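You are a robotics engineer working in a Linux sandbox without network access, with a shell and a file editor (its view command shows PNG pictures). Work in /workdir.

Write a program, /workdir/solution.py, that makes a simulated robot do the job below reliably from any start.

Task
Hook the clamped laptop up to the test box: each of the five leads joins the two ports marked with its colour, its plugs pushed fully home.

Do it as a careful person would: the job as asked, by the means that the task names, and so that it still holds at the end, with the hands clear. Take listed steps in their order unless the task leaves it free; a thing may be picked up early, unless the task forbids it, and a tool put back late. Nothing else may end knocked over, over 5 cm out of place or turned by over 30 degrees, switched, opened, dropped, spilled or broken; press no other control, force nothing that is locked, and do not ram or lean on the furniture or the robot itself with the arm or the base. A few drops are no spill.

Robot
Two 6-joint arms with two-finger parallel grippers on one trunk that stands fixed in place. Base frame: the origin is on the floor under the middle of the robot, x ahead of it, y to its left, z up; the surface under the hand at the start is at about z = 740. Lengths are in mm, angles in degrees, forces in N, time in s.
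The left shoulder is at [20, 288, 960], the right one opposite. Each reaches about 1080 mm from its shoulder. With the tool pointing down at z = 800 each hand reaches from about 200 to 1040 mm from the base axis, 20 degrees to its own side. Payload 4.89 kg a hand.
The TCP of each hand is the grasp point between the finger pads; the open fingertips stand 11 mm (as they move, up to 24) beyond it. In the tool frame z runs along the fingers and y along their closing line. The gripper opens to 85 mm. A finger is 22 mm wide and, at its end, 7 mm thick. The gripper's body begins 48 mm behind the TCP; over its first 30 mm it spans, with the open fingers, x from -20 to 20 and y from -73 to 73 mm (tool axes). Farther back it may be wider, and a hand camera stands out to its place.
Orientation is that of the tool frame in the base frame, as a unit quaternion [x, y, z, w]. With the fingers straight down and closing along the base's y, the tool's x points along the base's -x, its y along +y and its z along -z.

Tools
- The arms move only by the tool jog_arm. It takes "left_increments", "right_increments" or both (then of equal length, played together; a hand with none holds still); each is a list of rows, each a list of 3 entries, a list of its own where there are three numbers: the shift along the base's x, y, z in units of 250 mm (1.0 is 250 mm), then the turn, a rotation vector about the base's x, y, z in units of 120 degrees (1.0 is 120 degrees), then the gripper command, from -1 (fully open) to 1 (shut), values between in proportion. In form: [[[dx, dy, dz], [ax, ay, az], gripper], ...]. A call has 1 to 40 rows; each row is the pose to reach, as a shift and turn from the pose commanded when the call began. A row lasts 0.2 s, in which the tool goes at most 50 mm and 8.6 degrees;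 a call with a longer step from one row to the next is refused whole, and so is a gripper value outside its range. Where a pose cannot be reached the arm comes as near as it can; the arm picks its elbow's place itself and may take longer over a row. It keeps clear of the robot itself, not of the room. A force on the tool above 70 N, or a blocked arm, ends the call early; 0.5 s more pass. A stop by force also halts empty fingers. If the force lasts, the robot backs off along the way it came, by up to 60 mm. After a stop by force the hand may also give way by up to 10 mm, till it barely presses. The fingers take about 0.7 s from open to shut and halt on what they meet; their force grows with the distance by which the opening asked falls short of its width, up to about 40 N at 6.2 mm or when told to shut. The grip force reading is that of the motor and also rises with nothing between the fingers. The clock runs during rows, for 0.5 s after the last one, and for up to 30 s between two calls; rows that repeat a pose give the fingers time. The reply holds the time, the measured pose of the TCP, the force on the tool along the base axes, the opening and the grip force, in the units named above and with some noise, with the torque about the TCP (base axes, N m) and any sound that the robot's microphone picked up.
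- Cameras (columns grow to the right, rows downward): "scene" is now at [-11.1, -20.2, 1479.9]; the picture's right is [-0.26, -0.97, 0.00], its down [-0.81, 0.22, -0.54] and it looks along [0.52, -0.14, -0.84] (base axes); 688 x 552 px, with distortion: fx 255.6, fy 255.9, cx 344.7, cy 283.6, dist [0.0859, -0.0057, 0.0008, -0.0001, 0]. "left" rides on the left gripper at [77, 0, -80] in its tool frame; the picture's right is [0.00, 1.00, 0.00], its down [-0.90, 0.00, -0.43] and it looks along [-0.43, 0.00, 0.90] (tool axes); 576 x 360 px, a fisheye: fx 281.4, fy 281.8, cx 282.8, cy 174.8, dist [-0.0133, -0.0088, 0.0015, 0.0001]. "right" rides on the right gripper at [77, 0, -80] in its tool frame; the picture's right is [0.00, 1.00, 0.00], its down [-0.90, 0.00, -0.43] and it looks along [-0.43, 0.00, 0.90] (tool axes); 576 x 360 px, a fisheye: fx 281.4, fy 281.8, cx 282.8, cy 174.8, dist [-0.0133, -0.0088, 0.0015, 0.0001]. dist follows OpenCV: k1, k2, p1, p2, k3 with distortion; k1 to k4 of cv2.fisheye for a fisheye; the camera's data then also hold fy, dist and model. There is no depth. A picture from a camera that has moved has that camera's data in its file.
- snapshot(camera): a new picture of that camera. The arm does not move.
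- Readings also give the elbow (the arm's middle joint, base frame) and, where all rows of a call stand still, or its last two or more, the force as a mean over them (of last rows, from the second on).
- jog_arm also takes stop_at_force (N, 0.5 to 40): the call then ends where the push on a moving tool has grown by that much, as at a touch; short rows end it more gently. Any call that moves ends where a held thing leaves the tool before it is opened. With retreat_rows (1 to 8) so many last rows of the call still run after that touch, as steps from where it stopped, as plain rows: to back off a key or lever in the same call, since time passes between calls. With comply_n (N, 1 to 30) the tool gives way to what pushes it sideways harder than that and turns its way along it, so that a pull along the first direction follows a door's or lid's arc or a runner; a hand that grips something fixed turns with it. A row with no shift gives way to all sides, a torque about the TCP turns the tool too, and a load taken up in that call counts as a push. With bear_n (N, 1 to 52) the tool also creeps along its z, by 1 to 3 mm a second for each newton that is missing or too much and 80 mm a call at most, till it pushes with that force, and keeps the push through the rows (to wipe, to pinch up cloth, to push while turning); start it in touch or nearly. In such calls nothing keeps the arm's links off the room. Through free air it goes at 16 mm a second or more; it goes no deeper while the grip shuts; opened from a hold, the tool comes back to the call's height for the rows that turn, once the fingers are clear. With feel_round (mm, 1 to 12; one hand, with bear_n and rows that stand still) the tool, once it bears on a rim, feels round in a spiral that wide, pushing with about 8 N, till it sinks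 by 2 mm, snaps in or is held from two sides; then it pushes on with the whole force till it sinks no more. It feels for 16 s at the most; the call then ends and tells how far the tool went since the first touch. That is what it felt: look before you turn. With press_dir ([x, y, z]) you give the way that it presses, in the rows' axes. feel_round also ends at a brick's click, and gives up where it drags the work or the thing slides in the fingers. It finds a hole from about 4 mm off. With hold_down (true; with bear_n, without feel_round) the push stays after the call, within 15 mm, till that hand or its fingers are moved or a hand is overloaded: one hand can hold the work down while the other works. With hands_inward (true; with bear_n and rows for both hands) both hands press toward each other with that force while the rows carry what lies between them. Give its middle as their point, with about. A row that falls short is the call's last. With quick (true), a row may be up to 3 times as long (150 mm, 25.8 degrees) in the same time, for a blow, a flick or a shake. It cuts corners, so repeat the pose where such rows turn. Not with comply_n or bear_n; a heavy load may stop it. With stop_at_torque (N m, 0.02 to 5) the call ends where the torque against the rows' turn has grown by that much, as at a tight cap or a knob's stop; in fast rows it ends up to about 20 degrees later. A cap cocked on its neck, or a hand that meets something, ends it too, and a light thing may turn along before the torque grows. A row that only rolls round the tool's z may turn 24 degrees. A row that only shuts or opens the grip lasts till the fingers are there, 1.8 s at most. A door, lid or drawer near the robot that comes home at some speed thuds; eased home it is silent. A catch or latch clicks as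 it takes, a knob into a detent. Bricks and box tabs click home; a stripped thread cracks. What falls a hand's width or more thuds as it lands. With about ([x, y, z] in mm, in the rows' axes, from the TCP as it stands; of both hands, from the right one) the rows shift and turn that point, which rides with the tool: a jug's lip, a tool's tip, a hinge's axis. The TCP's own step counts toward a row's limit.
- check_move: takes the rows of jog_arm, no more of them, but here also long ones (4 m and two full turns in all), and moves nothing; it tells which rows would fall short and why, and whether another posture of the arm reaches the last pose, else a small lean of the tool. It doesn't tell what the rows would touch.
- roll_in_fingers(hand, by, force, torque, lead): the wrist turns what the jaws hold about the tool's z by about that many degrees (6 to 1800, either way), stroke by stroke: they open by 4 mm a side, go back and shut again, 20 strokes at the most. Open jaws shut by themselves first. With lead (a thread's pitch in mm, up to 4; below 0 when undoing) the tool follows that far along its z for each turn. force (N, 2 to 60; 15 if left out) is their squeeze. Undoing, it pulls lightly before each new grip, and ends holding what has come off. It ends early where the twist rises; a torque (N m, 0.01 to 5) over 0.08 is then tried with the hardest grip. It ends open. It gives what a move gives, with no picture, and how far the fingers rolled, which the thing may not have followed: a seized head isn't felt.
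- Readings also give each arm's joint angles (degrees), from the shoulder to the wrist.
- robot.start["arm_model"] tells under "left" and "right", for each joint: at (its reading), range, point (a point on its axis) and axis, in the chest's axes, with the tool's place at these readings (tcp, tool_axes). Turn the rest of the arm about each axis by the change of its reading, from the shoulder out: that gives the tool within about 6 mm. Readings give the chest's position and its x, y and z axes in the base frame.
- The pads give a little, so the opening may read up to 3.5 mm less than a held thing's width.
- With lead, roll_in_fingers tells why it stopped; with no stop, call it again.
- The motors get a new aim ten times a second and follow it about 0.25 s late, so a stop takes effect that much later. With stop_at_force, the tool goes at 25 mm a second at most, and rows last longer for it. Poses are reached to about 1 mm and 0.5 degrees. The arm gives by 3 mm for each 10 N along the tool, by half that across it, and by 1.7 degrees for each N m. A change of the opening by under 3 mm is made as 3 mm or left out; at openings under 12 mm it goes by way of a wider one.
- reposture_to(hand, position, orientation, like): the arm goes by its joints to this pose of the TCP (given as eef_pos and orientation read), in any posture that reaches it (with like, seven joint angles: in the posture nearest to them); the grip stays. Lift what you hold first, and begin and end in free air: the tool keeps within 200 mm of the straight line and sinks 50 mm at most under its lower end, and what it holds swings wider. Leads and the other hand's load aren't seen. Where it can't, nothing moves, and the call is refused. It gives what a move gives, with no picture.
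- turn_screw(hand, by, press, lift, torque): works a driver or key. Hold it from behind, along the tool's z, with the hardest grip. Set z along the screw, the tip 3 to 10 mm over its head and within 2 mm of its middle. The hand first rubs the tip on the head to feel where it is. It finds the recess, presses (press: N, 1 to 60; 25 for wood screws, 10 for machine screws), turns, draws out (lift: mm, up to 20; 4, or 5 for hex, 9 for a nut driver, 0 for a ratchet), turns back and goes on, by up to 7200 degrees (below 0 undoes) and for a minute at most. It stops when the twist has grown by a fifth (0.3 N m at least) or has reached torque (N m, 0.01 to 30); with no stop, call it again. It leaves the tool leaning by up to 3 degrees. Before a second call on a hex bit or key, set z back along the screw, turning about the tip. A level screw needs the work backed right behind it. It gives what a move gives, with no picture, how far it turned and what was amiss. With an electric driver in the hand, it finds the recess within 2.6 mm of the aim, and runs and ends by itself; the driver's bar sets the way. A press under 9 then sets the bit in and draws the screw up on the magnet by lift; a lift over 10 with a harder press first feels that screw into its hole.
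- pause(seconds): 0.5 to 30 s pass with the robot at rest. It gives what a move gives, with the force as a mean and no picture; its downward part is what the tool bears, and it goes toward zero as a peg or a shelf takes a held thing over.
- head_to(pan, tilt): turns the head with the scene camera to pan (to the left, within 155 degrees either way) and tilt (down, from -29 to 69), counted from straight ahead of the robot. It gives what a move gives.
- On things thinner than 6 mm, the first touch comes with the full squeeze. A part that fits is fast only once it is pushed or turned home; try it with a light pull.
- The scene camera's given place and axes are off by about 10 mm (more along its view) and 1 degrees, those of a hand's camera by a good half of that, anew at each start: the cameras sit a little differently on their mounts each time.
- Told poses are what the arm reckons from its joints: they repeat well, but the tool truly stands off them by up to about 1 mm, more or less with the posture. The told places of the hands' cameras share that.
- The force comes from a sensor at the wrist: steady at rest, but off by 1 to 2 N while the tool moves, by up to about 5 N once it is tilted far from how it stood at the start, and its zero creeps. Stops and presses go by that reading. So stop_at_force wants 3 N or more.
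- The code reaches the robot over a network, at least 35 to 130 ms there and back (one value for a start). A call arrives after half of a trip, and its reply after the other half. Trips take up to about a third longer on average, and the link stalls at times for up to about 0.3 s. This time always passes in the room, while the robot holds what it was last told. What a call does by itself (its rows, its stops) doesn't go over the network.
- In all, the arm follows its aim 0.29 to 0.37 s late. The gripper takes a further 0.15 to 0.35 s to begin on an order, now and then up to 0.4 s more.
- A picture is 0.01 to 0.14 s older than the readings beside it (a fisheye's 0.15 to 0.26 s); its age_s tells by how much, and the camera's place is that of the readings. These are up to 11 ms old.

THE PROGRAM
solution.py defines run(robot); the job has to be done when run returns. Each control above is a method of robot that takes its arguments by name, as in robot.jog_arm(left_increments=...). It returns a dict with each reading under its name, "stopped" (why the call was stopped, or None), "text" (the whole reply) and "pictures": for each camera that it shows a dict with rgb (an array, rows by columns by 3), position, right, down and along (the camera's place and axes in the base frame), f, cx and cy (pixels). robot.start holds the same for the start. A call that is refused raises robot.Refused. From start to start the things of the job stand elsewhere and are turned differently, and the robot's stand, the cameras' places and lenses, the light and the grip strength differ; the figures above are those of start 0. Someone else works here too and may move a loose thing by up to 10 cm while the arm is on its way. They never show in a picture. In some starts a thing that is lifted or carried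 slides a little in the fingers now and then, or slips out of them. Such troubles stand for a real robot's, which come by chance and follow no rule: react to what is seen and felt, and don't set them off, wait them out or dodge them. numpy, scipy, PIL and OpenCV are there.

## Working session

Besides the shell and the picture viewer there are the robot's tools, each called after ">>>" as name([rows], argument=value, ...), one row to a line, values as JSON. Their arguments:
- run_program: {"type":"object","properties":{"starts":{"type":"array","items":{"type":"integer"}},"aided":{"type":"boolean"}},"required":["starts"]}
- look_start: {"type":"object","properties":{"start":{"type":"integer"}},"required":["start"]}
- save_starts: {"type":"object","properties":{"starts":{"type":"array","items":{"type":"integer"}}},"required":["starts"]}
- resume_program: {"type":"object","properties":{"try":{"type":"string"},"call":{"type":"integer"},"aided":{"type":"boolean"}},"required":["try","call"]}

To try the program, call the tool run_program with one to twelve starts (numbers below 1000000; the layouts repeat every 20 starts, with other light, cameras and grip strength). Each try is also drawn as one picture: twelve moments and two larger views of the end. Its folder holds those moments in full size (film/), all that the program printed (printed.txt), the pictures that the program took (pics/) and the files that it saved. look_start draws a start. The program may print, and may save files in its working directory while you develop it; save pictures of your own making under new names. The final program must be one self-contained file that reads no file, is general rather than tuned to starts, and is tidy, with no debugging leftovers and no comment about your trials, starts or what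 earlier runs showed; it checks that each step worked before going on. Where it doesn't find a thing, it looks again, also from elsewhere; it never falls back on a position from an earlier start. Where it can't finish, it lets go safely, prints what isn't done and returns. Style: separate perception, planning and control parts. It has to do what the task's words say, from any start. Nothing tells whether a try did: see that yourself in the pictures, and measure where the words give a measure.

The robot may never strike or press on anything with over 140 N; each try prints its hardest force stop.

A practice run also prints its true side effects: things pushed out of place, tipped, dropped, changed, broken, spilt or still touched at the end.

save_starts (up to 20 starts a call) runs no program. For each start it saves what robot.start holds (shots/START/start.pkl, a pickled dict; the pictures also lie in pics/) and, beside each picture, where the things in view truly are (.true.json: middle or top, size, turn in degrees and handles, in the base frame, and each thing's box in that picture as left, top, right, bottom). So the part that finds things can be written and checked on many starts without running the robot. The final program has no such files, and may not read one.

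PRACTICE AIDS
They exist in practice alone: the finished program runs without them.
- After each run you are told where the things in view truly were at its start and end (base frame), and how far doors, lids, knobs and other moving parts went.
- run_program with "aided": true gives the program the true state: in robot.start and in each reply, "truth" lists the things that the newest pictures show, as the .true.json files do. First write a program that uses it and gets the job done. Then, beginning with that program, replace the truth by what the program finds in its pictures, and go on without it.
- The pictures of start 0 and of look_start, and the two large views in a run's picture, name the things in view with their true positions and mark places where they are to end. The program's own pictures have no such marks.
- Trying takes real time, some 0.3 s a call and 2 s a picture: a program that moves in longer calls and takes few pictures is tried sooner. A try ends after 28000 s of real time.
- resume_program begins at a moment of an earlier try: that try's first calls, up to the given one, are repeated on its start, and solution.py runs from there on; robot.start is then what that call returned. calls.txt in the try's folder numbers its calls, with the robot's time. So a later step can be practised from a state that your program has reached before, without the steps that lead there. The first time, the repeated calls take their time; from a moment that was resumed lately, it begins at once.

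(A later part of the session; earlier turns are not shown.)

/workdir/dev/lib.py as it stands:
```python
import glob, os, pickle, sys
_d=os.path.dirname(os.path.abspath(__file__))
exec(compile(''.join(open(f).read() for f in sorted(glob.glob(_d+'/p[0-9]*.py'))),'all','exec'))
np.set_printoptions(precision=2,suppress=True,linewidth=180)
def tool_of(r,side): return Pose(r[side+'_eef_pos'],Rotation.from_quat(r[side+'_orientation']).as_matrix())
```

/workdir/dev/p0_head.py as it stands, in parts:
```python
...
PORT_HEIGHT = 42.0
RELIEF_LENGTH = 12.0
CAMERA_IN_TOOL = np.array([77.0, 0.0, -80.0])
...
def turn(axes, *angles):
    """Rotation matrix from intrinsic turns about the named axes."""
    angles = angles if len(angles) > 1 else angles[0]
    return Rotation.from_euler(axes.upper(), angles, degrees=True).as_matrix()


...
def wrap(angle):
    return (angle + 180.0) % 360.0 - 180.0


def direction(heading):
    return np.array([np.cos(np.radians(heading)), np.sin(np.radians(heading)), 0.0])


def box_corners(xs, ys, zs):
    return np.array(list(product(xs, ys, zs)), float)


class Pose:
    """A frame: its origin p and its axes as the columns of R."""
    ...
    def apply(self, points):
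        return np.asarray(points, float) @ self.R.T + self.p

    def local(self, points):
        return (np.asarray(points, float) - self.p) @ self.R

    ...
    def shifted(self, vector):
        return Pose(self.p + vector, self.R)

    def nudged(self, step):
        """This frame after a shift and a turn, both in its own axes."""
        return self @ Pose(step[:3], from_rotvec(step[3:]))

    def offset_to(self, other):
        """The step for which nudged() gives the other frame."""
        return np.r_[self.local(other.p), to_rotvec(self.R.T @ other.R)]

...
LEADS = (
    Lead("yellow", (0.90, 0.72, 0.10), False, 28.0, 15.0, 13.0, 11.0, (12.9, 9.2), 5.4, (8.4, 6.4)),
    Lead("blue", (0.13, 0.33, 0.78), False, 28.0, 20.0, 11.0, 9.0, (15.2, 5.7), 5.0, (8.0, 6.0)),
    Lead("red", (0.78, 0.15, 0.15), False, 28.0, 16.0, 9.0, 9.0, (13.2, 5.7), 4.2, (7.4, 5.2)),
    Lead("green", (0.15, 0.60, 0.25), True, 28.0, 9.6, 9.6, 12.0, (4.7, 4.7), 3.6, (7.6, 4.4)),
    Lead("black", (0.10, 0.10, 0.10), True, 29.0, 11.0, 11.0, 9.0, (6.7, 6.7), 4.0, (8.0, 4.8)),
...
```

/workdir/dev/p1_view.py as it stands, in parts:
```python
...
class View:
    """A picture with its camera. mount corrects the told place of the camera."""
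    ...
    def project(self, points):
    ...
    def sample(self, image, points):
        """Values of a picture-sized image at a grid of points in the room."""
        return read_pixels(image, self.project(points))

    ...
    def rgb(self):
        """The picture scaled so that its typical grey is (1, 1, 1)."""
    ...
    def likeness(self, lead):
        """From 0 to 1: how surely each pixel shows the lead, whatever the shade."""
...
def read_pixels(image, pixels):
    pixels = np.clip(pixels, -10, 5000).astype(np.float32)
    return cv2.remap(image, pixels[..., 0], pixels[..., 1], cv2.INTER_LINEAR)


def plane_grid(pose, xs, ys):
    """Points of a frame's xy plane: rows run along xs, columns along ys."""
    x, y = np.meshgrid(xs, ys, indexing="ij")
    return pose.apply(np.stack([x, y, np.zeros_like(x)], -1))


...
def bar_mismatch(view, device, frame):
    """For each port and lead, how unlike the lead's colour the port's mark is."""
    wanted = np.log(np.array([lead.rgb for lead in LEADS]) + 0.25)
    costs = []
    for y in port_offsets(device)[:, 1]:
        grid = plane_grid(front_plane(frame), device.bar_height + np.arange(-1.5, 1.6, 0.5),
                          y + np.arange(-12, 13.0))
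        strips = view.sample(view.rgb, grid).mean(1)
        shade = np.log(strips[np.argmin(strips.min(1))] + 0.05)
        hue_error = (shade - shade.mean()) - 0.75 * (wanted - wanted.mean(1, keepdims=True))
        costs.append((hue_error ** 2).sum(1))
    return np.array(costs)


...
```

```bash
cd /workdir; sed -i 's/(shade - shade.mean()) - 0.75 \*/(shade - shade.mean()) - 0.6 */' dev/p1_view.py; cat > dev/p2_plugs.py <<'E'
# ---- Plugs -------------------------------------------------------------------

def ring(x, diameter, count=20):
    angles = np.linspace(0, 2 * np.pi, count, endpoint=False)
    return np.c_[np.full(count, x), np.cos(angles) * diameter / 2, np.sin(angles) * diameter / 2]


def plug_parts(lead):
    """Corner points of the convex parts of a plug: body, strain relief, start of the cable."""
    if lead.is_round:
        body = np.vstack([ring(0, lead.width - 1.2), ring(-0.6, lead.width),
                          ring(0.6 - lead.length, lead.width), ring(-lead.length, lead.width - 1.2)])
    else:
        half = np.array([lead.length, lead.width, lead.height]) / 2
        signs = box_corners((-1, 1), (-1, 1), (-1, 1))
        body = np.vstack([signs * (half - 0.7 * (1 - axis)) for axis in np.eye(3)]) - [half[0], 0, 0]
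    end = -lead.length - RELIEF_LENGTH
    return (body, np.vstack([ring(-lead.length, lead.relief[0], 12), ring(end, lead.relief[1], 12)]),
            np.vstack([ring(end + 1, lead.cable + 1, 8), ring(end - 12, lead.cable + 3, 8)]))


def plug_outline(view, lead, pose):
    """Points of the plug on its outline in a picture, with the outline's outward normals."""
    parts = plug_parts(lead)
    pixels = [view.project(pose.apply(part)).astype(np.float32) for part in parts]
    orders = [cv2.convexHull(p, returnPoints=False).ravel() for p in pixels]
    points, normals = [], []
    for i in (0, 1):
        ends, corners = pixels[i][orders[i]], parts[i][orders[i]]
        ends, corners = np.vstack([ends, ends[:1]]), np.vstack([corners, corners[:1]])
        sides = np.diff(ends, axis=0)
        run = np.r_[0, np.cumsum(np.linalg.norm(sides, axis=1))]
        for at in np.arange(0.7, run[-1], 1.5):
            k = np.searchsorted(run, at) - 1
            share = (at - run[k]) / (run[k + 1] - run[k])
            pixel = ends[k] + share * sides[k]
            if all(cv2.pointPolygonTest(pixels[j][orders[j]], (float(pixel[0]), float(pixel[1])), True) < -1.5
                   for j in range(3) if j != i):
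                normal = np.array([sides[k, 1], -sides[k, 0]]) / (run[k + 1] - run[k])
                points.append(corners[k] + share * (corners[k + 1] - corners[k]))
                normals.append(normal * np.sign(normal @ (pixel - ends.mean(0))))
    return np.reshape(points, (-1, 3)), np.reshape(normals, (-1, 2))


def find_edges(view, lead, pixels, normals, reach):
    """How far along each normal the plug's colour ends, and how sure that is (0 to 1)."""
    step = 0.5
    along = np.arange(-reach - 3, reach + 3.1, step)
    lines = pixels[:, None] + along[None, :, None] * normals[:, None]
    tint, like = (read_pixels(image, lines) for image in (view.tint(lead), view.likeness(lead)))
    fall = -gaussian_filter1d(tint, 1.2, axis=1, order=1, mode="nearest") / step
    inner, outer = np.roll(like, 4, 1), np.roll(like, -5, 1)
    if lead.name == "black":
        sure = np.clip(fall / 0.07, 0, 1) * np.clip(1.6 + 2.0 * np.roll(tint, 4, 1), 0, 1)
        sure *= read_pixels(view.clear, lines + 1.5 * normals[:, None]) > 0.5
    else:
        sure = np.clip(fall / 0.04, 0, 1) * np.clip(inner * (1.25 - outer), 0, 1)
    peak = (fall >= np.roll(fall, 1, 1)) & (fall > np.roll(fall, -1, 1)) & (np.abs(along) <= reach)
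    merit = peak * sure * np.sqrt(np.maximum(fall, 0)) / (1 + (along / reach) ** 2)
    rows, best = np.arange(len(pixels)), np.clip(merit.argmax(1), 1, len(along) - 2)
    before, here, after = (fall[rows, best + k] for k in (-1, 0, 1))
    offsets = along[best] + step * (after - before) / np.maximum(2 * (2 * here - before - after), 1e-9)
    inside = np.all((pixels > 4) & (pixels < view.size - 5), axis=1)
    return np.clip(offsets, -reach, reach), sure[rows, best] * (merit[rows, best] > 0) * inside


@dataclass
class Fit:
    """A plug's pose, and the share of its outline that the pictures bear out."""
    pose: Pose
    support: float


def fit_plug(views, lead, start, spread, reach=6.0, prior=None):
    """Fits the plug's outline to pictures. spread: how far it may lie from the prior, per axis."""
    pose, prior, support = start, prior or start, 0.0
    spread = np.array(spread, float)
    for span in (reach, reach, 0.7 * reach, 0.5 * reach, 2.5, 2.0, 1.5, 1.5):
        rows, offsets, weights = [], [], []
        for view in views:
            points, normals = plug_outline(view, lead, pose)
            if len(points) < 8:
                return Fit(pose, 0.0)
            pixels = view.project(pose.apply(points))
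            offset, sure = find_edges(view, lead, pixels, normals, max(span, 1.5))
            rows.append(np.stack([((view.project(pose.nudged(0.1 * axis).apply(points)) - pixels) * normals).sum(1)
                                  for axis in np.eye(6)], 1) / 0.1)
            offsets.append(offset)
            weights.append(sure)
        slopes, offsets, sure = np.vstack(rows), np.concatenate(offsets), np.concatenate(weights)
        scale, step = max(0.4 * span, 0.5), np.zeros(6)
        for _ in range(4):
            weight = sure / (1 + ((offsets - slopes @ step) / scale) ** 2) / (3.0 * scale) ** 2
            step = np.linalg.solve(slopes.T @ (slopes * weight[:, None]) + np.diag(spread ** -2),
                                   slopes.T @ (weight * offsets) + pose.offset_to(prior) / spread ** 2)
        pose = pose.nudged(step)
        support = np.mean((sure > 0.3) & (np.abs(offsets - slopes @ step) < 0.9))
    return Fit(pose, support)


def lying_pose(lead, x, y, heading, table_z, roll=0.0):
    """Frame of a plug that lies on the table with the middle of its body at x, y."""
    sine, cosine = abs(np.sin(np.radians(roll))), abs(np.cos(np.radians(roll)))
    height = lead.height if lead.is_round else lead.height * cosine + lead.width * sine
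    return Pose([x, y, table_z + height / 2], turn("zx", heading, roll)) @ Pose([lead.length / 2, 0, 0])


def body_middle(lead, pose):
    return pose.apply([-lead.length / 2, 0, 0])


def plug_kernels(lead, heading, step):
    """Averaging kernels over a lying plug: body, cable's start, left and right flank, tip."""
    axis = np.arange(-round(36 / step), round(36 / step) + 1) * step
    x, y = np.meshgrid(axis, axis, indexing="ij")
    ahead, side = direction(heading), direction(heading + 90)
    a, s = x * ahead[0] + y * ahead[1], x * side[0] + y * side[1]
    half, wide = lead.length / 2, lead.width / 2

    def strip(a0, a1, s0, s1):
        weight = (np.clip(np.minimum(a - a0, a1 - a) / step + 0.5, 0, 1)
                  * np.clip(np.minimum(s - s0, s1 - s) / step + 0.5, 0, 1))
        return (weight / weight.sum()).astype(np.float32)

    return (strip(1 - half, half - 1, 0.5 - wide, wide - 0.5), strip(-half - 17, -half - 3, -1.8, 1.8),
            strip(-half - 15, half, wide + 2.5, wide + 6.5), strip(-half - 15, half, -wide - 6.5, -wide - 2.5),
            strip(half + 3.5, half + 17, -4, 4))


def spot_plugs(view, lead, plane, xs, ys, allowed=None):
    """Likely lying plugs in a patch of the table, best first, as (score, x, y, heading)."""
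    grid = plane_grid(plane.shifted(0.65 * lead.height * UP), xs, ys)
    step = xs[1] - xs[0]
    clear = view.sample(view.clear, grid)
    like = view.sample(view.likeness(lead), grid) * clear
    others = np.max([view.sample(view.likeness(other), grid) for other in LEADS
                     if other is not lead and other.name != "black"], 0)
    filled = np.maximum(like, 0.7 * others * cv2.dilate(like, np.ones((int(9 / step) | 1,) * 2)))
    solid = cv2.blur(filled, (int(8 / step) | 1,) * 2) > 0.6
    if allowed is not None:
        solid &= allowed(grid)
    found = []
    pad = round(36 / step)
    like, filled = np.pad(like, pad), np.pad(filled, pad)
    hidden = np.pad(1 - clear, pad, constant_values=1)
    rows, cols = np.nonzero(solid)
    if not len(rows):
        return found
    windows = [np.lib.stride_tricks.sliding_window_view(image, (2 * pad + 1,) * 2)[rows, cols].reshape(len(rows), -1)
               for image in (filled, np.maximum(like, 0.5 * hidden))]
    headings = np.arange(0, 360, 6)
    kernels = np.array([plug_kernels(lead, h, step) for h in headings]).reshape(len(headings), 5, -1)
    body, cable = (windows[0] @ kernels[:, k].T for k in (0, 1))
    left, right, tip = (windows[1] @ kernels[:, k].T for k in (2, 3, 4))
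    scores = body - 0.4 * (1 - cable) - 0.6 * np.minimum(left, right) - 0.2 * np.maximum(left, right) - 0.8 * tip
    best, angle = scores.max(1), headings[scores.argmax(1)]
    for k in np.argsort(-best):
        x, y = grid[rows[k], cols[k], :2]
        if best[k] < 0.45 or len(found) == 5:
            break
        heading = wrap(angle[k] + plane.heading)
        apart = [np.abs(turn("z", -h)[:2, :2] @ [x - fx, y - fy]) for _, fx, fy, h in found]
        if all(gap[0] > lead.length * 0.8 or gap[1] > lead.width * 0.8 for gap in apart):
            found.append((best[k], x, y, heading))
    return found


E
cat > tmp/t2.py <<'E'
import sys,time; sys.path.insert(0,'dev')
from lib import *
from dataclasses import replace
cal=pickle.load(open('tmp/cal0.pkl','rb'))
L=pickle.load(open('runs/008_start0/log.pkl','rb'))
def mk(e): return View(e[2],cal[e[1]][0],tool_of(e[3],e[1]),e[3][e[1]+'_opening'])
def draw(view,lead,pose,sc=6,half=50):
    pts,n=plug_outline(view,lead,pose); px=view.project(pose.apply(pts)); off,sure=find_edges(view,lead,px,n,2.5)
    c=view.project(body_middle(lead,pose)).round().astype(int)
    im=np.pad(np.clip(view.rgb[...,::-1]*130,0,255).astype('u1'),((half,half),(half,half),(0,0)))[c[1]:c[1]+2*half,c[0]:c[0]+2*half]
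    im=cv2.resize(im,None,fx=sc,fy=sc,interpolation=cv2.INTER_CUBIC)
    for p,o,s,nn in zip(px,off,sure,n):
        q=((p-c+half+.5)*sc).astype(int); cv2.circle(im,tuple(q),1,(255,255,255),-1)
        if s>.3: q=((p+o*nn-c+half+.5)*sc).astype(int); cv2.circle(im,tuple(q),1,(255,0,255),-1)
    return im[::-1,::-1]
if __name__=='__main__':
  spec=[(0,(469,-27),-99),(3,(383,-76),-66),(2,(286,-110),-105),(1,(437,-244),118),(4,(318,-230),116)]
  ims=[]
  for k,(li,c,h) in enumerate(spec):
    lead=LEADS[li]; views=[mk(e) for e in L[4+3*k:7+3*k]]
    t=time.time(); sp=spot_plugs(views[0],lead,Pose([*c,740]),np.arange(-90,90,1.5),np.arange(-90,90,1.5)); print(lead.name,np.array(sp),time.time()-t)
    s=min(sp,key=lambda s:np.hypot(s[1]-c[0],s[2]-c[1]))
    t=time.time(); f=fit_plug(views,lead,lying_pose(lead,*s[1:],740),[5,5,3,10,5,10])
    print(' ',time.time()-t,f.support,f.pose.apply([(lead.tip_length-lead.length-12)/2,0,0]),Rotation.from_matrix(f.pose.R).as_euler('ZYX',degrees=True))
    for v in views:
        g=fit_plug([v],lead,f.pose,[5,5,3,10,5,10]); print('   single',g.support,f.pose.offset_to(g.pose))
    ims.append(np.vstack([draw(v,lead,f.pose,4,44) for v in views]))
  cv2.imwrite('tmp/a.png',np.hstack(ims))
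E
python3 tmp/t2.py
```

```text
yellow [[  0.99 517.   -31.5  -96.  ]
 [  0.98 469.   -25.5  -96.  ]
 [  0.53 470.5   -3.    96.  ]
 [  0.51 521.5   -9.    72.  ]] 0.0876612663269043
  0.11294937133789062 0.8635014836795252 [468.75 -23.87 746.21] [-99.49  -0.32  -1.11]
   single 0.9915254237288136 [ 0.23  0.19 -1.24  1.12 -2.32  0.33]
   single 0.9702970297029703 [ 1.4   0.06 -1.28  1.39  2.22 -0.03]
   single 0.9905660377358491 [ 0.26  2.07 -1.1  -5.02 -0.55 -0.97]
green [[  0.98 425.   -53.5  -66.  ]
 [  0.97 381.5  -73.   -66.  ]
 [  0.5  414.5  -32.5  126.  ]] 0.05957984924316406
  0.1036672592163086 0.9712230215827338 [381.99 -73.65 744.51] [-66.42  -0.45   3.02]
   single 1.0 [ 0.19 -0.16 -1.95  3.87 -1.57  0.31]
   single 1.0 [ 2.06 -0.1  -1.47  2.23  0.55 -0.03]
   single 1.0 [ 0.19  2.17 -1.61  3.14 -1.09 -1.72]
red [[   1.    239.5   -99.5  -102.  ]
 [   0.99  286.   -111.5  -102.  ]
 [   0.57  289.    -89.     90.  ]
 [   0.49  247.    -77.     66.  ]] 0.06759905815124512
  0.11149883270263672 0.8668730650154799 [ 286.04 -108.95  744.73] [-105.37    0.1    -2.33]
   single 0.9256198347107438 [-0.02  0.07  0.2   2.11  1.1   0.14]
   single 0.7473684210526316 [-1.25  0.02 -0.91  0.82  0.77  0.29]
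   single 0.9615384615384616 [-0.25 -1.29  0.83 -4.71  0.35  0.9 ]
blue [[   0.99  477.5  -220.    120.  ]
 [   0.99  435.5  -242.5   120.  ]
 [   0.51  486.5  -241.    -78.  ]
 [   0.5   444.5  -263.5   -72.  ]] 0.07472515106201172
  0.11239886283874512 0.8709677419354839 [ 436.87 -244.09  745.  ] [118.78  -0.38   2.8 ]
   single 0.8721804511278195 [ 0.14 -0.19 -0.7  -1.2   0.45 -0.28]
   single 0.9655172413793104 [ 0.21 -0.28  0.31 -3.04 -4.5  -0.24]
   single 0.9081632653061225 [-0.46  0.6   0.6   4.82  0.98 -1.04]
black [[   0.91  276.   -249.5   114.  ]
 [   0.87  318.   -228.5   114.  ]
 [   0.52  330.   -249.5   -54.  ]
 [   0.5   285.   -273.5   -72.  ]] 0.10887765884399414
  0.17671895027160645 0.9577464788732394 [ 318.54 -230.42  745.91] [116.36  -0.42  -2.38]
   single 1.0 [ 0.15 -0.21 -0.74 -1.22 -0.44  0.21]
   single 1.0 [ 0.82  0.37 -0.85 -0.31 -0.86  0.05]
   single 0.9310344827586207 [-0.12 -0.14 -0.13  0.32  0.01 -0.15]
```

View /workdir/tmp/a.png

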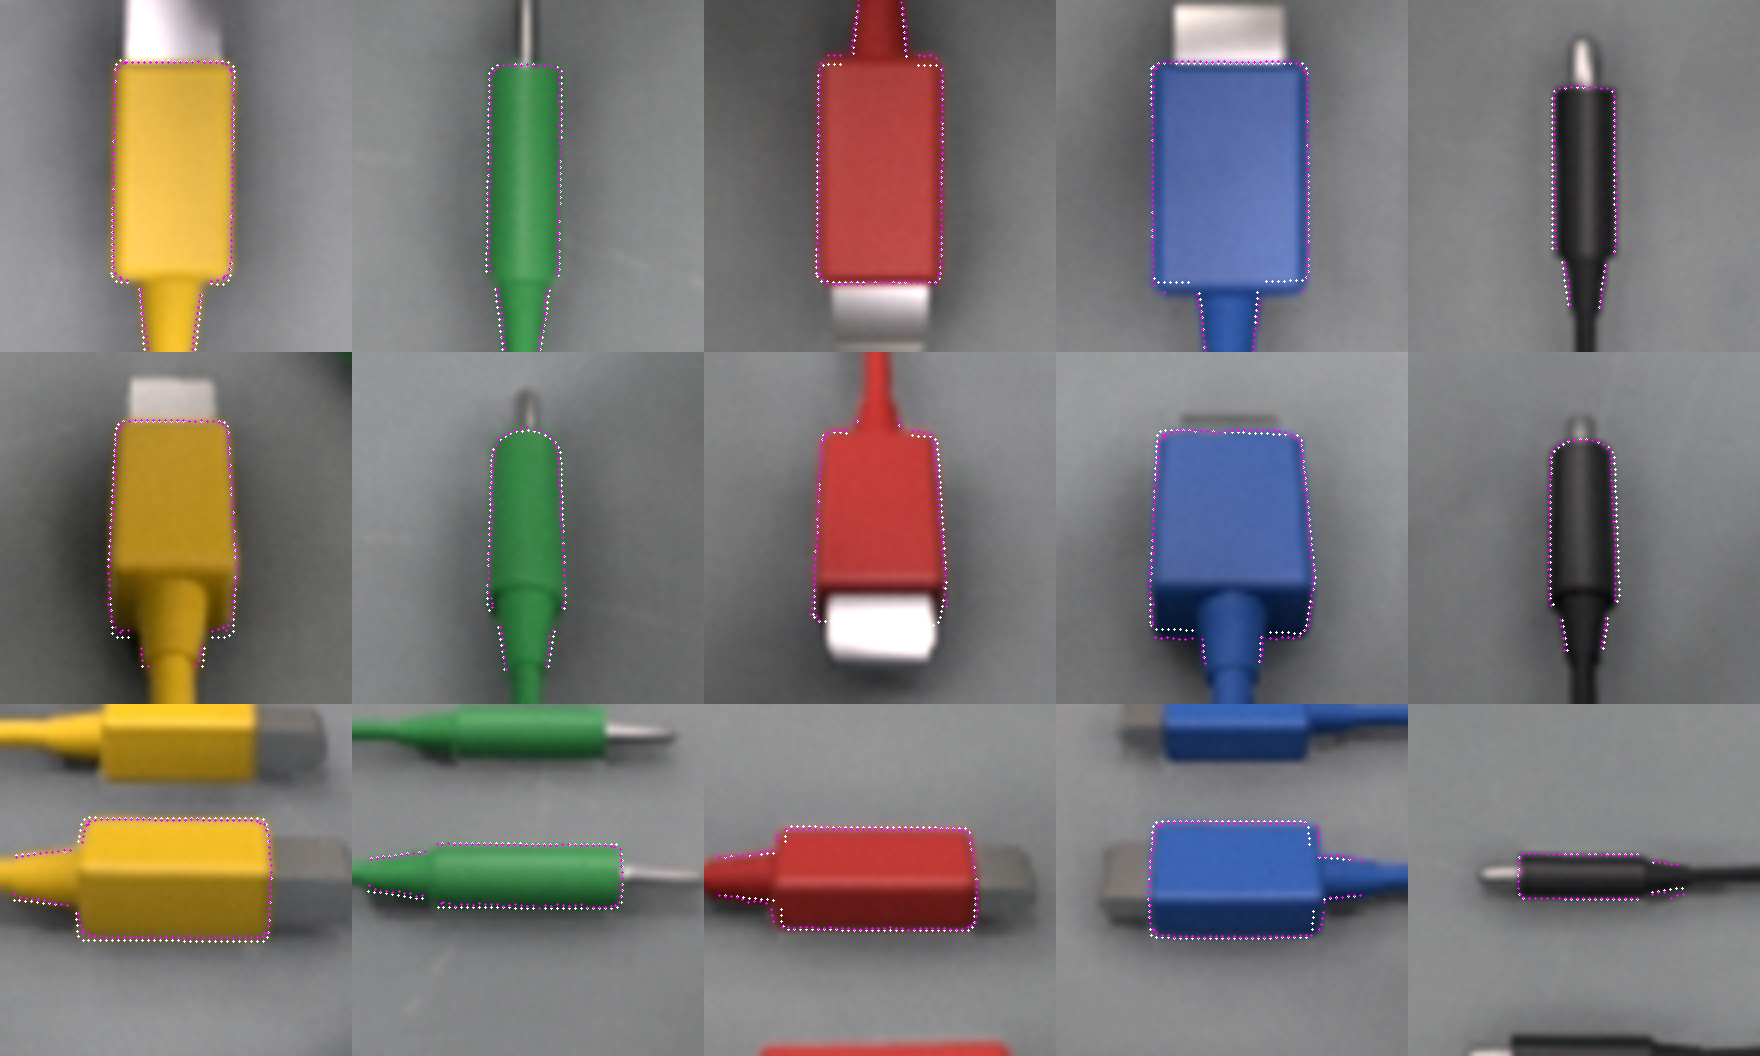

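```bash
cd /workdir; sed -i 's/^RELIEF_LENGTH = 12.0/RELIEF_LENGTH = 10.0/' dev/p0_head.py; cat > tmp/t3.py <<'E'
import sys,time; sys.path.insert(0,'tmp')
from t2 import *
spec=[(0,(469,-27),-99,27),(3,(383,-76),-66,28),(2,(286,-110),-105,29),(1,(437,-244),118,30),(4,(318,-230),116,30)]
ims=[]
for k,(li,c,h,ln) in enumerate(spec):
    lead=replace(LEADS[li],length=ln); views=[mk(e) for e in L[4+3*k:7+3*k]]
    pose=fit_plug(views,lead,lying_pose(lead,*c,h,740.0),[5,5,1,3,2,10]).pose
    for it in range(4):
        data=[]
        for v in views:
            pts,n=plug_outline(v,lead,pose); px=v.project(pose.apply(pts)); off,sure=find_edges(v,lead,px,n,2.5)
            data.append((v,pts,n,px+off[:,None]*n,sure))
        def res(x):
            P=pose.nudged(x[:6]); out=[]
            for v,pts,n,tg,s in data:
                q=pts.copy(); body=q[:,0]>-lead.length+1e-6-0.001*0
                body=(q[:,0]>=-lead.length-1e-6)
                q[body]*=[1+x[6]/lead.length,1+x[7]/lead.width,1+(x[7] if lead.is_round else x[8])/lead.height]
                t=(-lead.length-q[~body,0])/10; d=lead.relief[0]*(1-t)+lead.relief[1]*t
                q[~body,1:]*=(1+(x[9]*(1-t)+x[10]*t)/d)[:,None]; q[~body,0]-=x[6]
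                out.append(((v.project(P.apply(q))-tg)*n).sum(1)*s)
            return np.r_[np.concatenate(out),x*.05,x[3]*2]
        x=least_squares(res,np.zeros(11),loss='soft_l1',f_scale=.3).x
        pose=pose.nudged(x[:6]); lead=replace(lead,length=lead.length+x[6],width=lead.width+x[7],height=lead.height+(x[7] if lead.is_round else x[8]),relief=(lead.relief[0]+x[9],lead.relief[1]+x[10]))
    print(lead.name,np.array([lead.length,lead.width,lead.height,*lead.relief]),'truth centre in plug frame',pose.local([*c,pose.p[2]]),pose.p,Rotation.from_matrix(pose.R).as_euler('ZYX',degrees=True),res(x*0).std())
    U,V=np.meshgrid(np.arange(-45,20,.1),np.arange(12,-12,-.1))
    im=np.clip(views[0].sample(views[0].rgb,pose.apply(np.stack([U,V,0*U+(0 if lead.is_round else lead.hole[1]/2-.6)],-1)))[...,::-1]*130,0,255).astype('u1')
    im2=np.clip(views[2].sample(views[2].rgb,pose.apply(np.stack([U,V*2,0*U],-1)))[...,::-1]*130,0,255).astype('u1')
    im=np.hstack([im,im2])
    for o in (0,650):
      for kk in range(-45,20): cv2.line(im,(o+(kk+45)*10,0),(o+(kk+45)*10,(60 if kk==0 else 25) if kk%5==0 else 10),(255,255,255),1)
    ims.append(im)
cv2.imwrite('tmp/a.png',np.vstack(ims))
E
python3 tmp/t3.py
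```

```text
yellow [27.32 14.88 12.19  8.68  6.02] truth centre in plug frame [-11.41   0.75   0.15] [466.37 -38.13 746.59] [-99.51  -0.71  -0.76] 0.2541915008299676
green [ 8.3   9.2   9.2  13.66 10.08] truth centre in plug frame [-11.35  -0.    -0.05] [387.56 -86.39 744.69] [-66.31   0.24   0.  ] 0.23798717610156983
red [29.35 15.83  8.36  7.82  5.25] truth centre in plug frame [-14.58   0.21   0.02] [ 281.94 -124.01  744.68] [-105.33   -0.05   -2.02] 0.25028297955682455
blue [29.68 19.77 10.37  8.48  5.89] truth centre in plug frame [-15.59  -0.08   0.22] [ 429.45 -230.36  745.32] [118.63  -0.78   1.68] 0.3205323610939386
black [29.48 10.66 10.66  8.11  5.12] truth centre in plug frame [-15.46   0.27   0.41] [ 311.28 -216.06  746.35] [116.73  -1.5   -0.18] 0.43294992634997953
```

View /workdir/tmp/a.png

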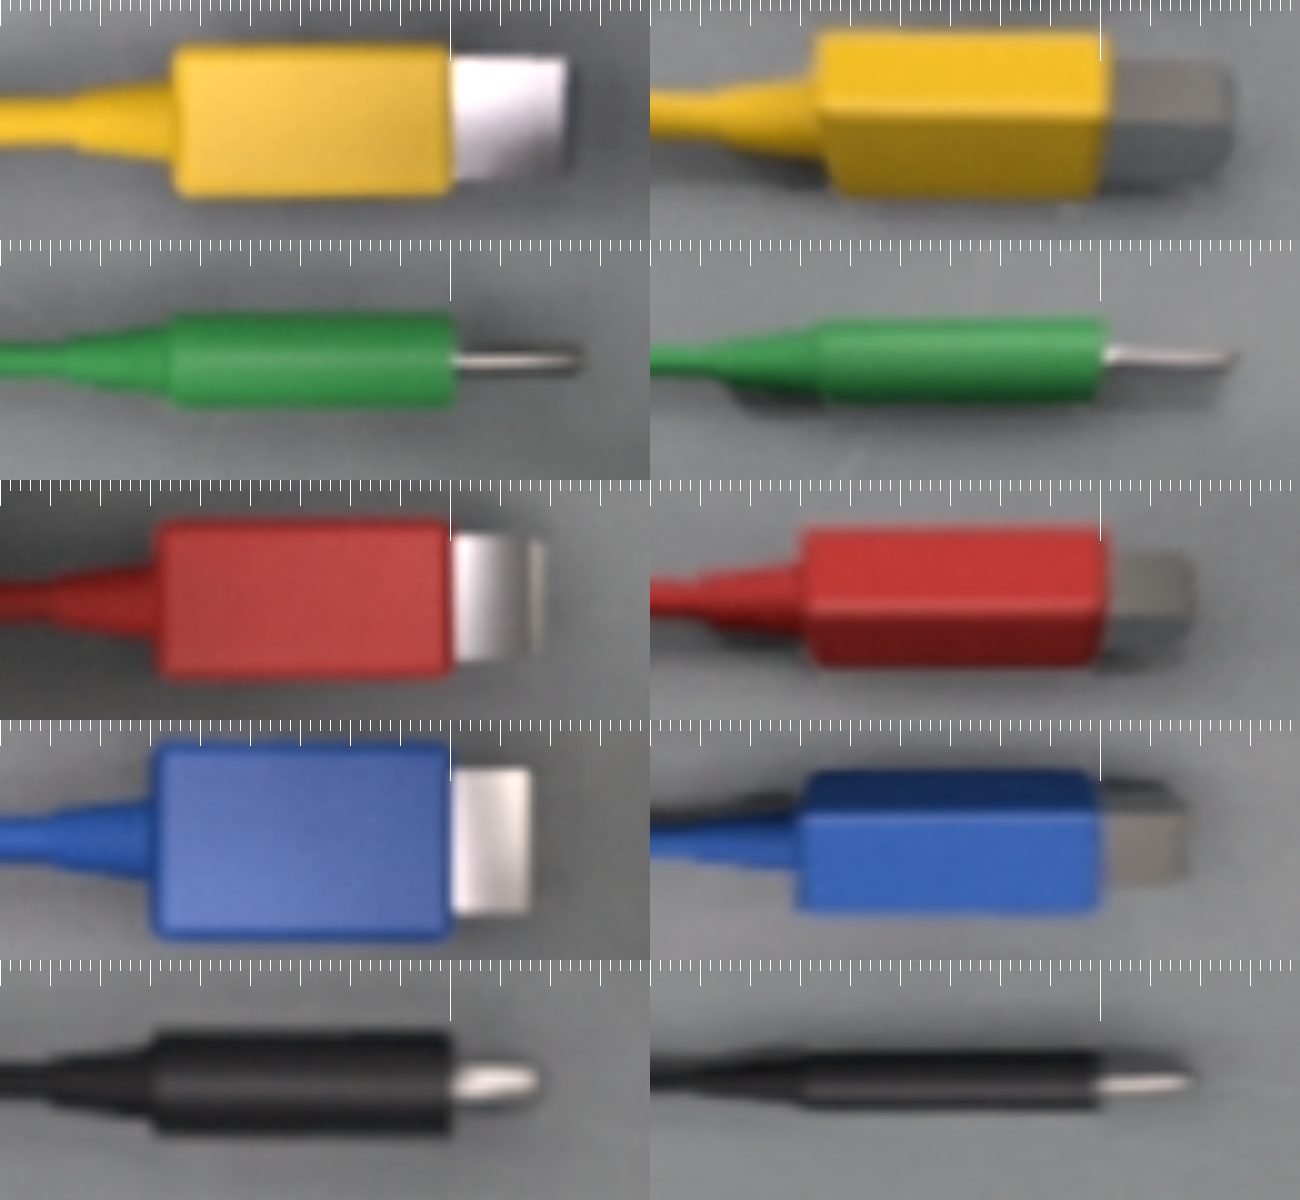

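```bash
cd /workdir; ls; ls dev tmp runs; cat dev/p0_head.py
```

```text
dev
pics
runs
shots
solution.py
start0
tmp
dev:
base0.py
geo.py
lib.py
p0_head.py
p1_view.py
p2_plugs.py

runs:
002_start1
003_start0
004_start0
005_start0
006_start0
007_start0
008_start0

tmp:
a.png
b.png
box.png
c1.py
c2.py
c3.py
c4.py
c5.py
cal0.pkl
laptop.png
lv.py
m1.py
t0.py
t1.py
t2.py
t3.py
top0.png
top12.png
top18.png
top6.png
v.py
"""Hook the clamped laptop up to the test box with the five coloured leads.

Perception finds the two rows of ports, calibrates the hand cameras on them and
fits plug models to pictures. Planning picks the next plug, the hand and the
grasp. Control moves the arms, feels each plug home and checks every step.
Lengths are in mm, angles in degrees and forces in N, in the robot's base frame.
"""
from dataclasses import dataclass, field
from itertools import product

import cv2
import numpy as np
from scipy.ndimage import gaussian_filter1d
from scipy.optimize import least_squares, linear_sum_assignment
from scipy.spatial.transform import Rotation
from scipy.special import erf

# =============================================================================
# Geometry and the shapes of the things
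# =============================================================================

UP = np.array([0.0, 0.0, 1.0])
NOMINAL_TABLE_Z = 740.0
PORT_HEIGHT = 42.0
RELIEF_LENGTH = 10.0
CAMERA_IN_TOOL = np.array([77.0, 0.0, -80.0])
CAMERA_TILT = 25.5
FULL_OPENING = 85.0
PAD_HALF_WIDTH = 11.0
PAD_THICKNESS = 7.0


def turn(axes, *angles):
    """Rotation matrix from intrinsic turns about the named axes."""
    angles = angles if len(angles) > 1 else angles[0]
    return Rotation.from_euler(axes.upper(), angles, degrees=True).as_matrix()


def from_rotvec(vector):
    return Rotation.from_rotvec(vector, degrees=True).as_matrix()


def to_rotvec(matrix):
    return Rotation.from_matrix(matrix).as_rotvec(degrees=True)


def wrap(angle):
    return (angle + 180.0) % 360.0 - 180.0


def direction(heading):
    return np.array([np.cos(np.radians(heading)), np.sin(np.radians(heading)), 0.0])


def box_corners(xs, ys, zs):
    return np.array(list(product(xs, ys, zs)), float)


class Pose:
    """A frame: its origin p and its axes as the columns of R."""

    def __init__(self, p=(0.0, 0.0, 0.0), R=np.eye(3)):
        self.p, self.R = np.array(p, float), np.array(R, float)

    def __matmul__(self, other):
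        return Pose(self.apply(other.p), self.R @ other.R)

    def apply(self, points):
        return np.asarray(points, float) @ self.R.T + self.p

    def local(self, points):
        return (np.asarray(points, float) - self.p) @ self.R

    def inverse(self):
        return Pose(-self.p @ self.R, self.R.T)

    def shifted(self, vector):
        return Pose(self.p + vector, self.R)

    def nudged(self, step):
        """This frame after a shift and a turn, both in its own axes."""
        return self @ Pose(step[:3], from_rotvec(step[3:]))

    def offset_to(self, other):
        """The step for which nudged() gives the other frame."""
        return np.r_[self.local(other.p), to_rotvec(self.R.T @ other.R)]

    @property
    def heading(self):
        return np.degrees(np.arctan2(self.R[1, 0], self.R[0, 0]))


@dataclass(frozen=True)
class Lead:
    """A kind of lead. A plug's frame sits on the front of its body, x toward the tip."""
    name: str
    rgb: tuple
    is_round: bool
    length: float
    width: float
    height: float
    tip_length: float
    hole: tuple
    cable: float
    relief: tuple


LEADS = (
    Lead("yellow", (0.90, 0.72, 0.10), False, 28.0, 15.0, 13.0, 11.0, (12.9, 9.2), 5.4, (8.4, 6.4)),
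    Lead("blue", (0.13, 0.33, 0.78), False, 28.0, 20.0, 11.0, 9.0, (15.2, 5.7), 5.0, (8.0, 6.0)),
    Lead("red", (0.78, 0.15, 0.15), False, 28.0, 16.0, 9.0, 9.0, (13.2, 5.7), 4.2, (7.4, 5.2)),
    Lead("green", (0.15, 0.60, 0.25), True, 28.0, 9.6, 9.6, 12.0, (4.7, 4.7), 3.6, (7.6, 4.4)),
    Lead("black", (0.10, 0.10, 0.10), True, 29.0, 11.0, 11.0, 9.0, (6.7, 6.7), 4.0, (8.0, 4.8)),
)


@dataclass(frozen=True)
class Device:
    """The laptop or the box. Its frame sits on the middle port, x into the device.

    The looks are rectangles (y from, y to, other axis from, to, grey) painted in turn:
    top_look along x on its top, front_look by height over the table on its front.
    """
    name: str
    width: float
    depth: float
    height: float
    pitch: float
    bar_height: float
    top_look: tuple
    front_look: tuple


LAPTOP = Device(
    "laptop", 212.0, 320.0, 58.0, 38.0, 29.0,
    top_look=((-140, 140, -18, 250, 0.5), (-106, 106, 0, 250, 0.45), (-106, 106, -18, -2, 0.22),
              (-82, -20, 27, 54, 0.95), (92, 122, 135, 190, 0.2), (-122, -92, 135, 190, 0.2)),
    front_look=((-102, 102, 14, 40, 1.0), (-102, 102, 33, 40, 0.45)))
BOX = Device(
    "box", 226.0, 150.0, 107.0, 40.0, 31.0,
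    top_look=((-140, 140, -36, 175, 0.55), (-113, 113, 0, 150, 1.0), (-113, 113, -18, 0, 0.25))
    + tuple((y - 2.5, y + 2.5, 50, 120, 0.2) for y in range(-73, 68, 14)),
    front_look=((-108, 108, 14, 52, 1.0),)
    + tuple((y - 4, y + 4, 39, 45, 0.2) for y in range(-80, 81, 40)))
DEVICES = (LAPTOP, BOX)


def port_offsets(device):
    """The five ports in the device's frame, from left to right."""
    return np.array([[0.0, (2 - i) * device.pitch, 0.0] for i in range(5)])


def finger_reach(opening):
    """How far the fingertips stand beyond the TCP."""
    return np.interp(opening, [0, 20, 36, 50, 65, 85], [24.0, 23.8, 22.6, 20.8, 17.6, 11.0])


def hand_boxes(opening):
    """Boxes (x range, y range, z range) in the tool frame that enclose the hand."""
    half, tip = opening / 2, finger_reach(opening)
    knuckle = 64.0 + 9.0 * opening / FULL_OPENING
    elbow = min(half + 32.0, knuckle)
    finger = [((-11, 11), (half, half + PAD_THICKNESS), (tip - 38, tip)),
              ((-11, 11), (half + PAD_THICKNESS, half + 13), (tip - 40, tip - 8)),
              ((-15, 15), (half * 0.7, half + 17), (tip - 52, tip - 36)),
              ((-18, 18), (half * 0.5, elbow), (-45, tip - 44)),
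              ((-20, 20), (0, (elbow + knuckle) / 2 + 3), (-60, -45)),
              ((-20, 20), (0, knuckle), (-100, -60))]
    mirrored = [(xs, (-ys[1], -ys[0]), zs) for xs, ys, zs in finger]
    body = [((-40, 40), (-40, 40), (-200, -98)), ((-58, -30), (-19, 19), (-123, -82)),
            ((62, 100), (-16, 16), (-118, -82))]
    return finger + mirrored + body
```

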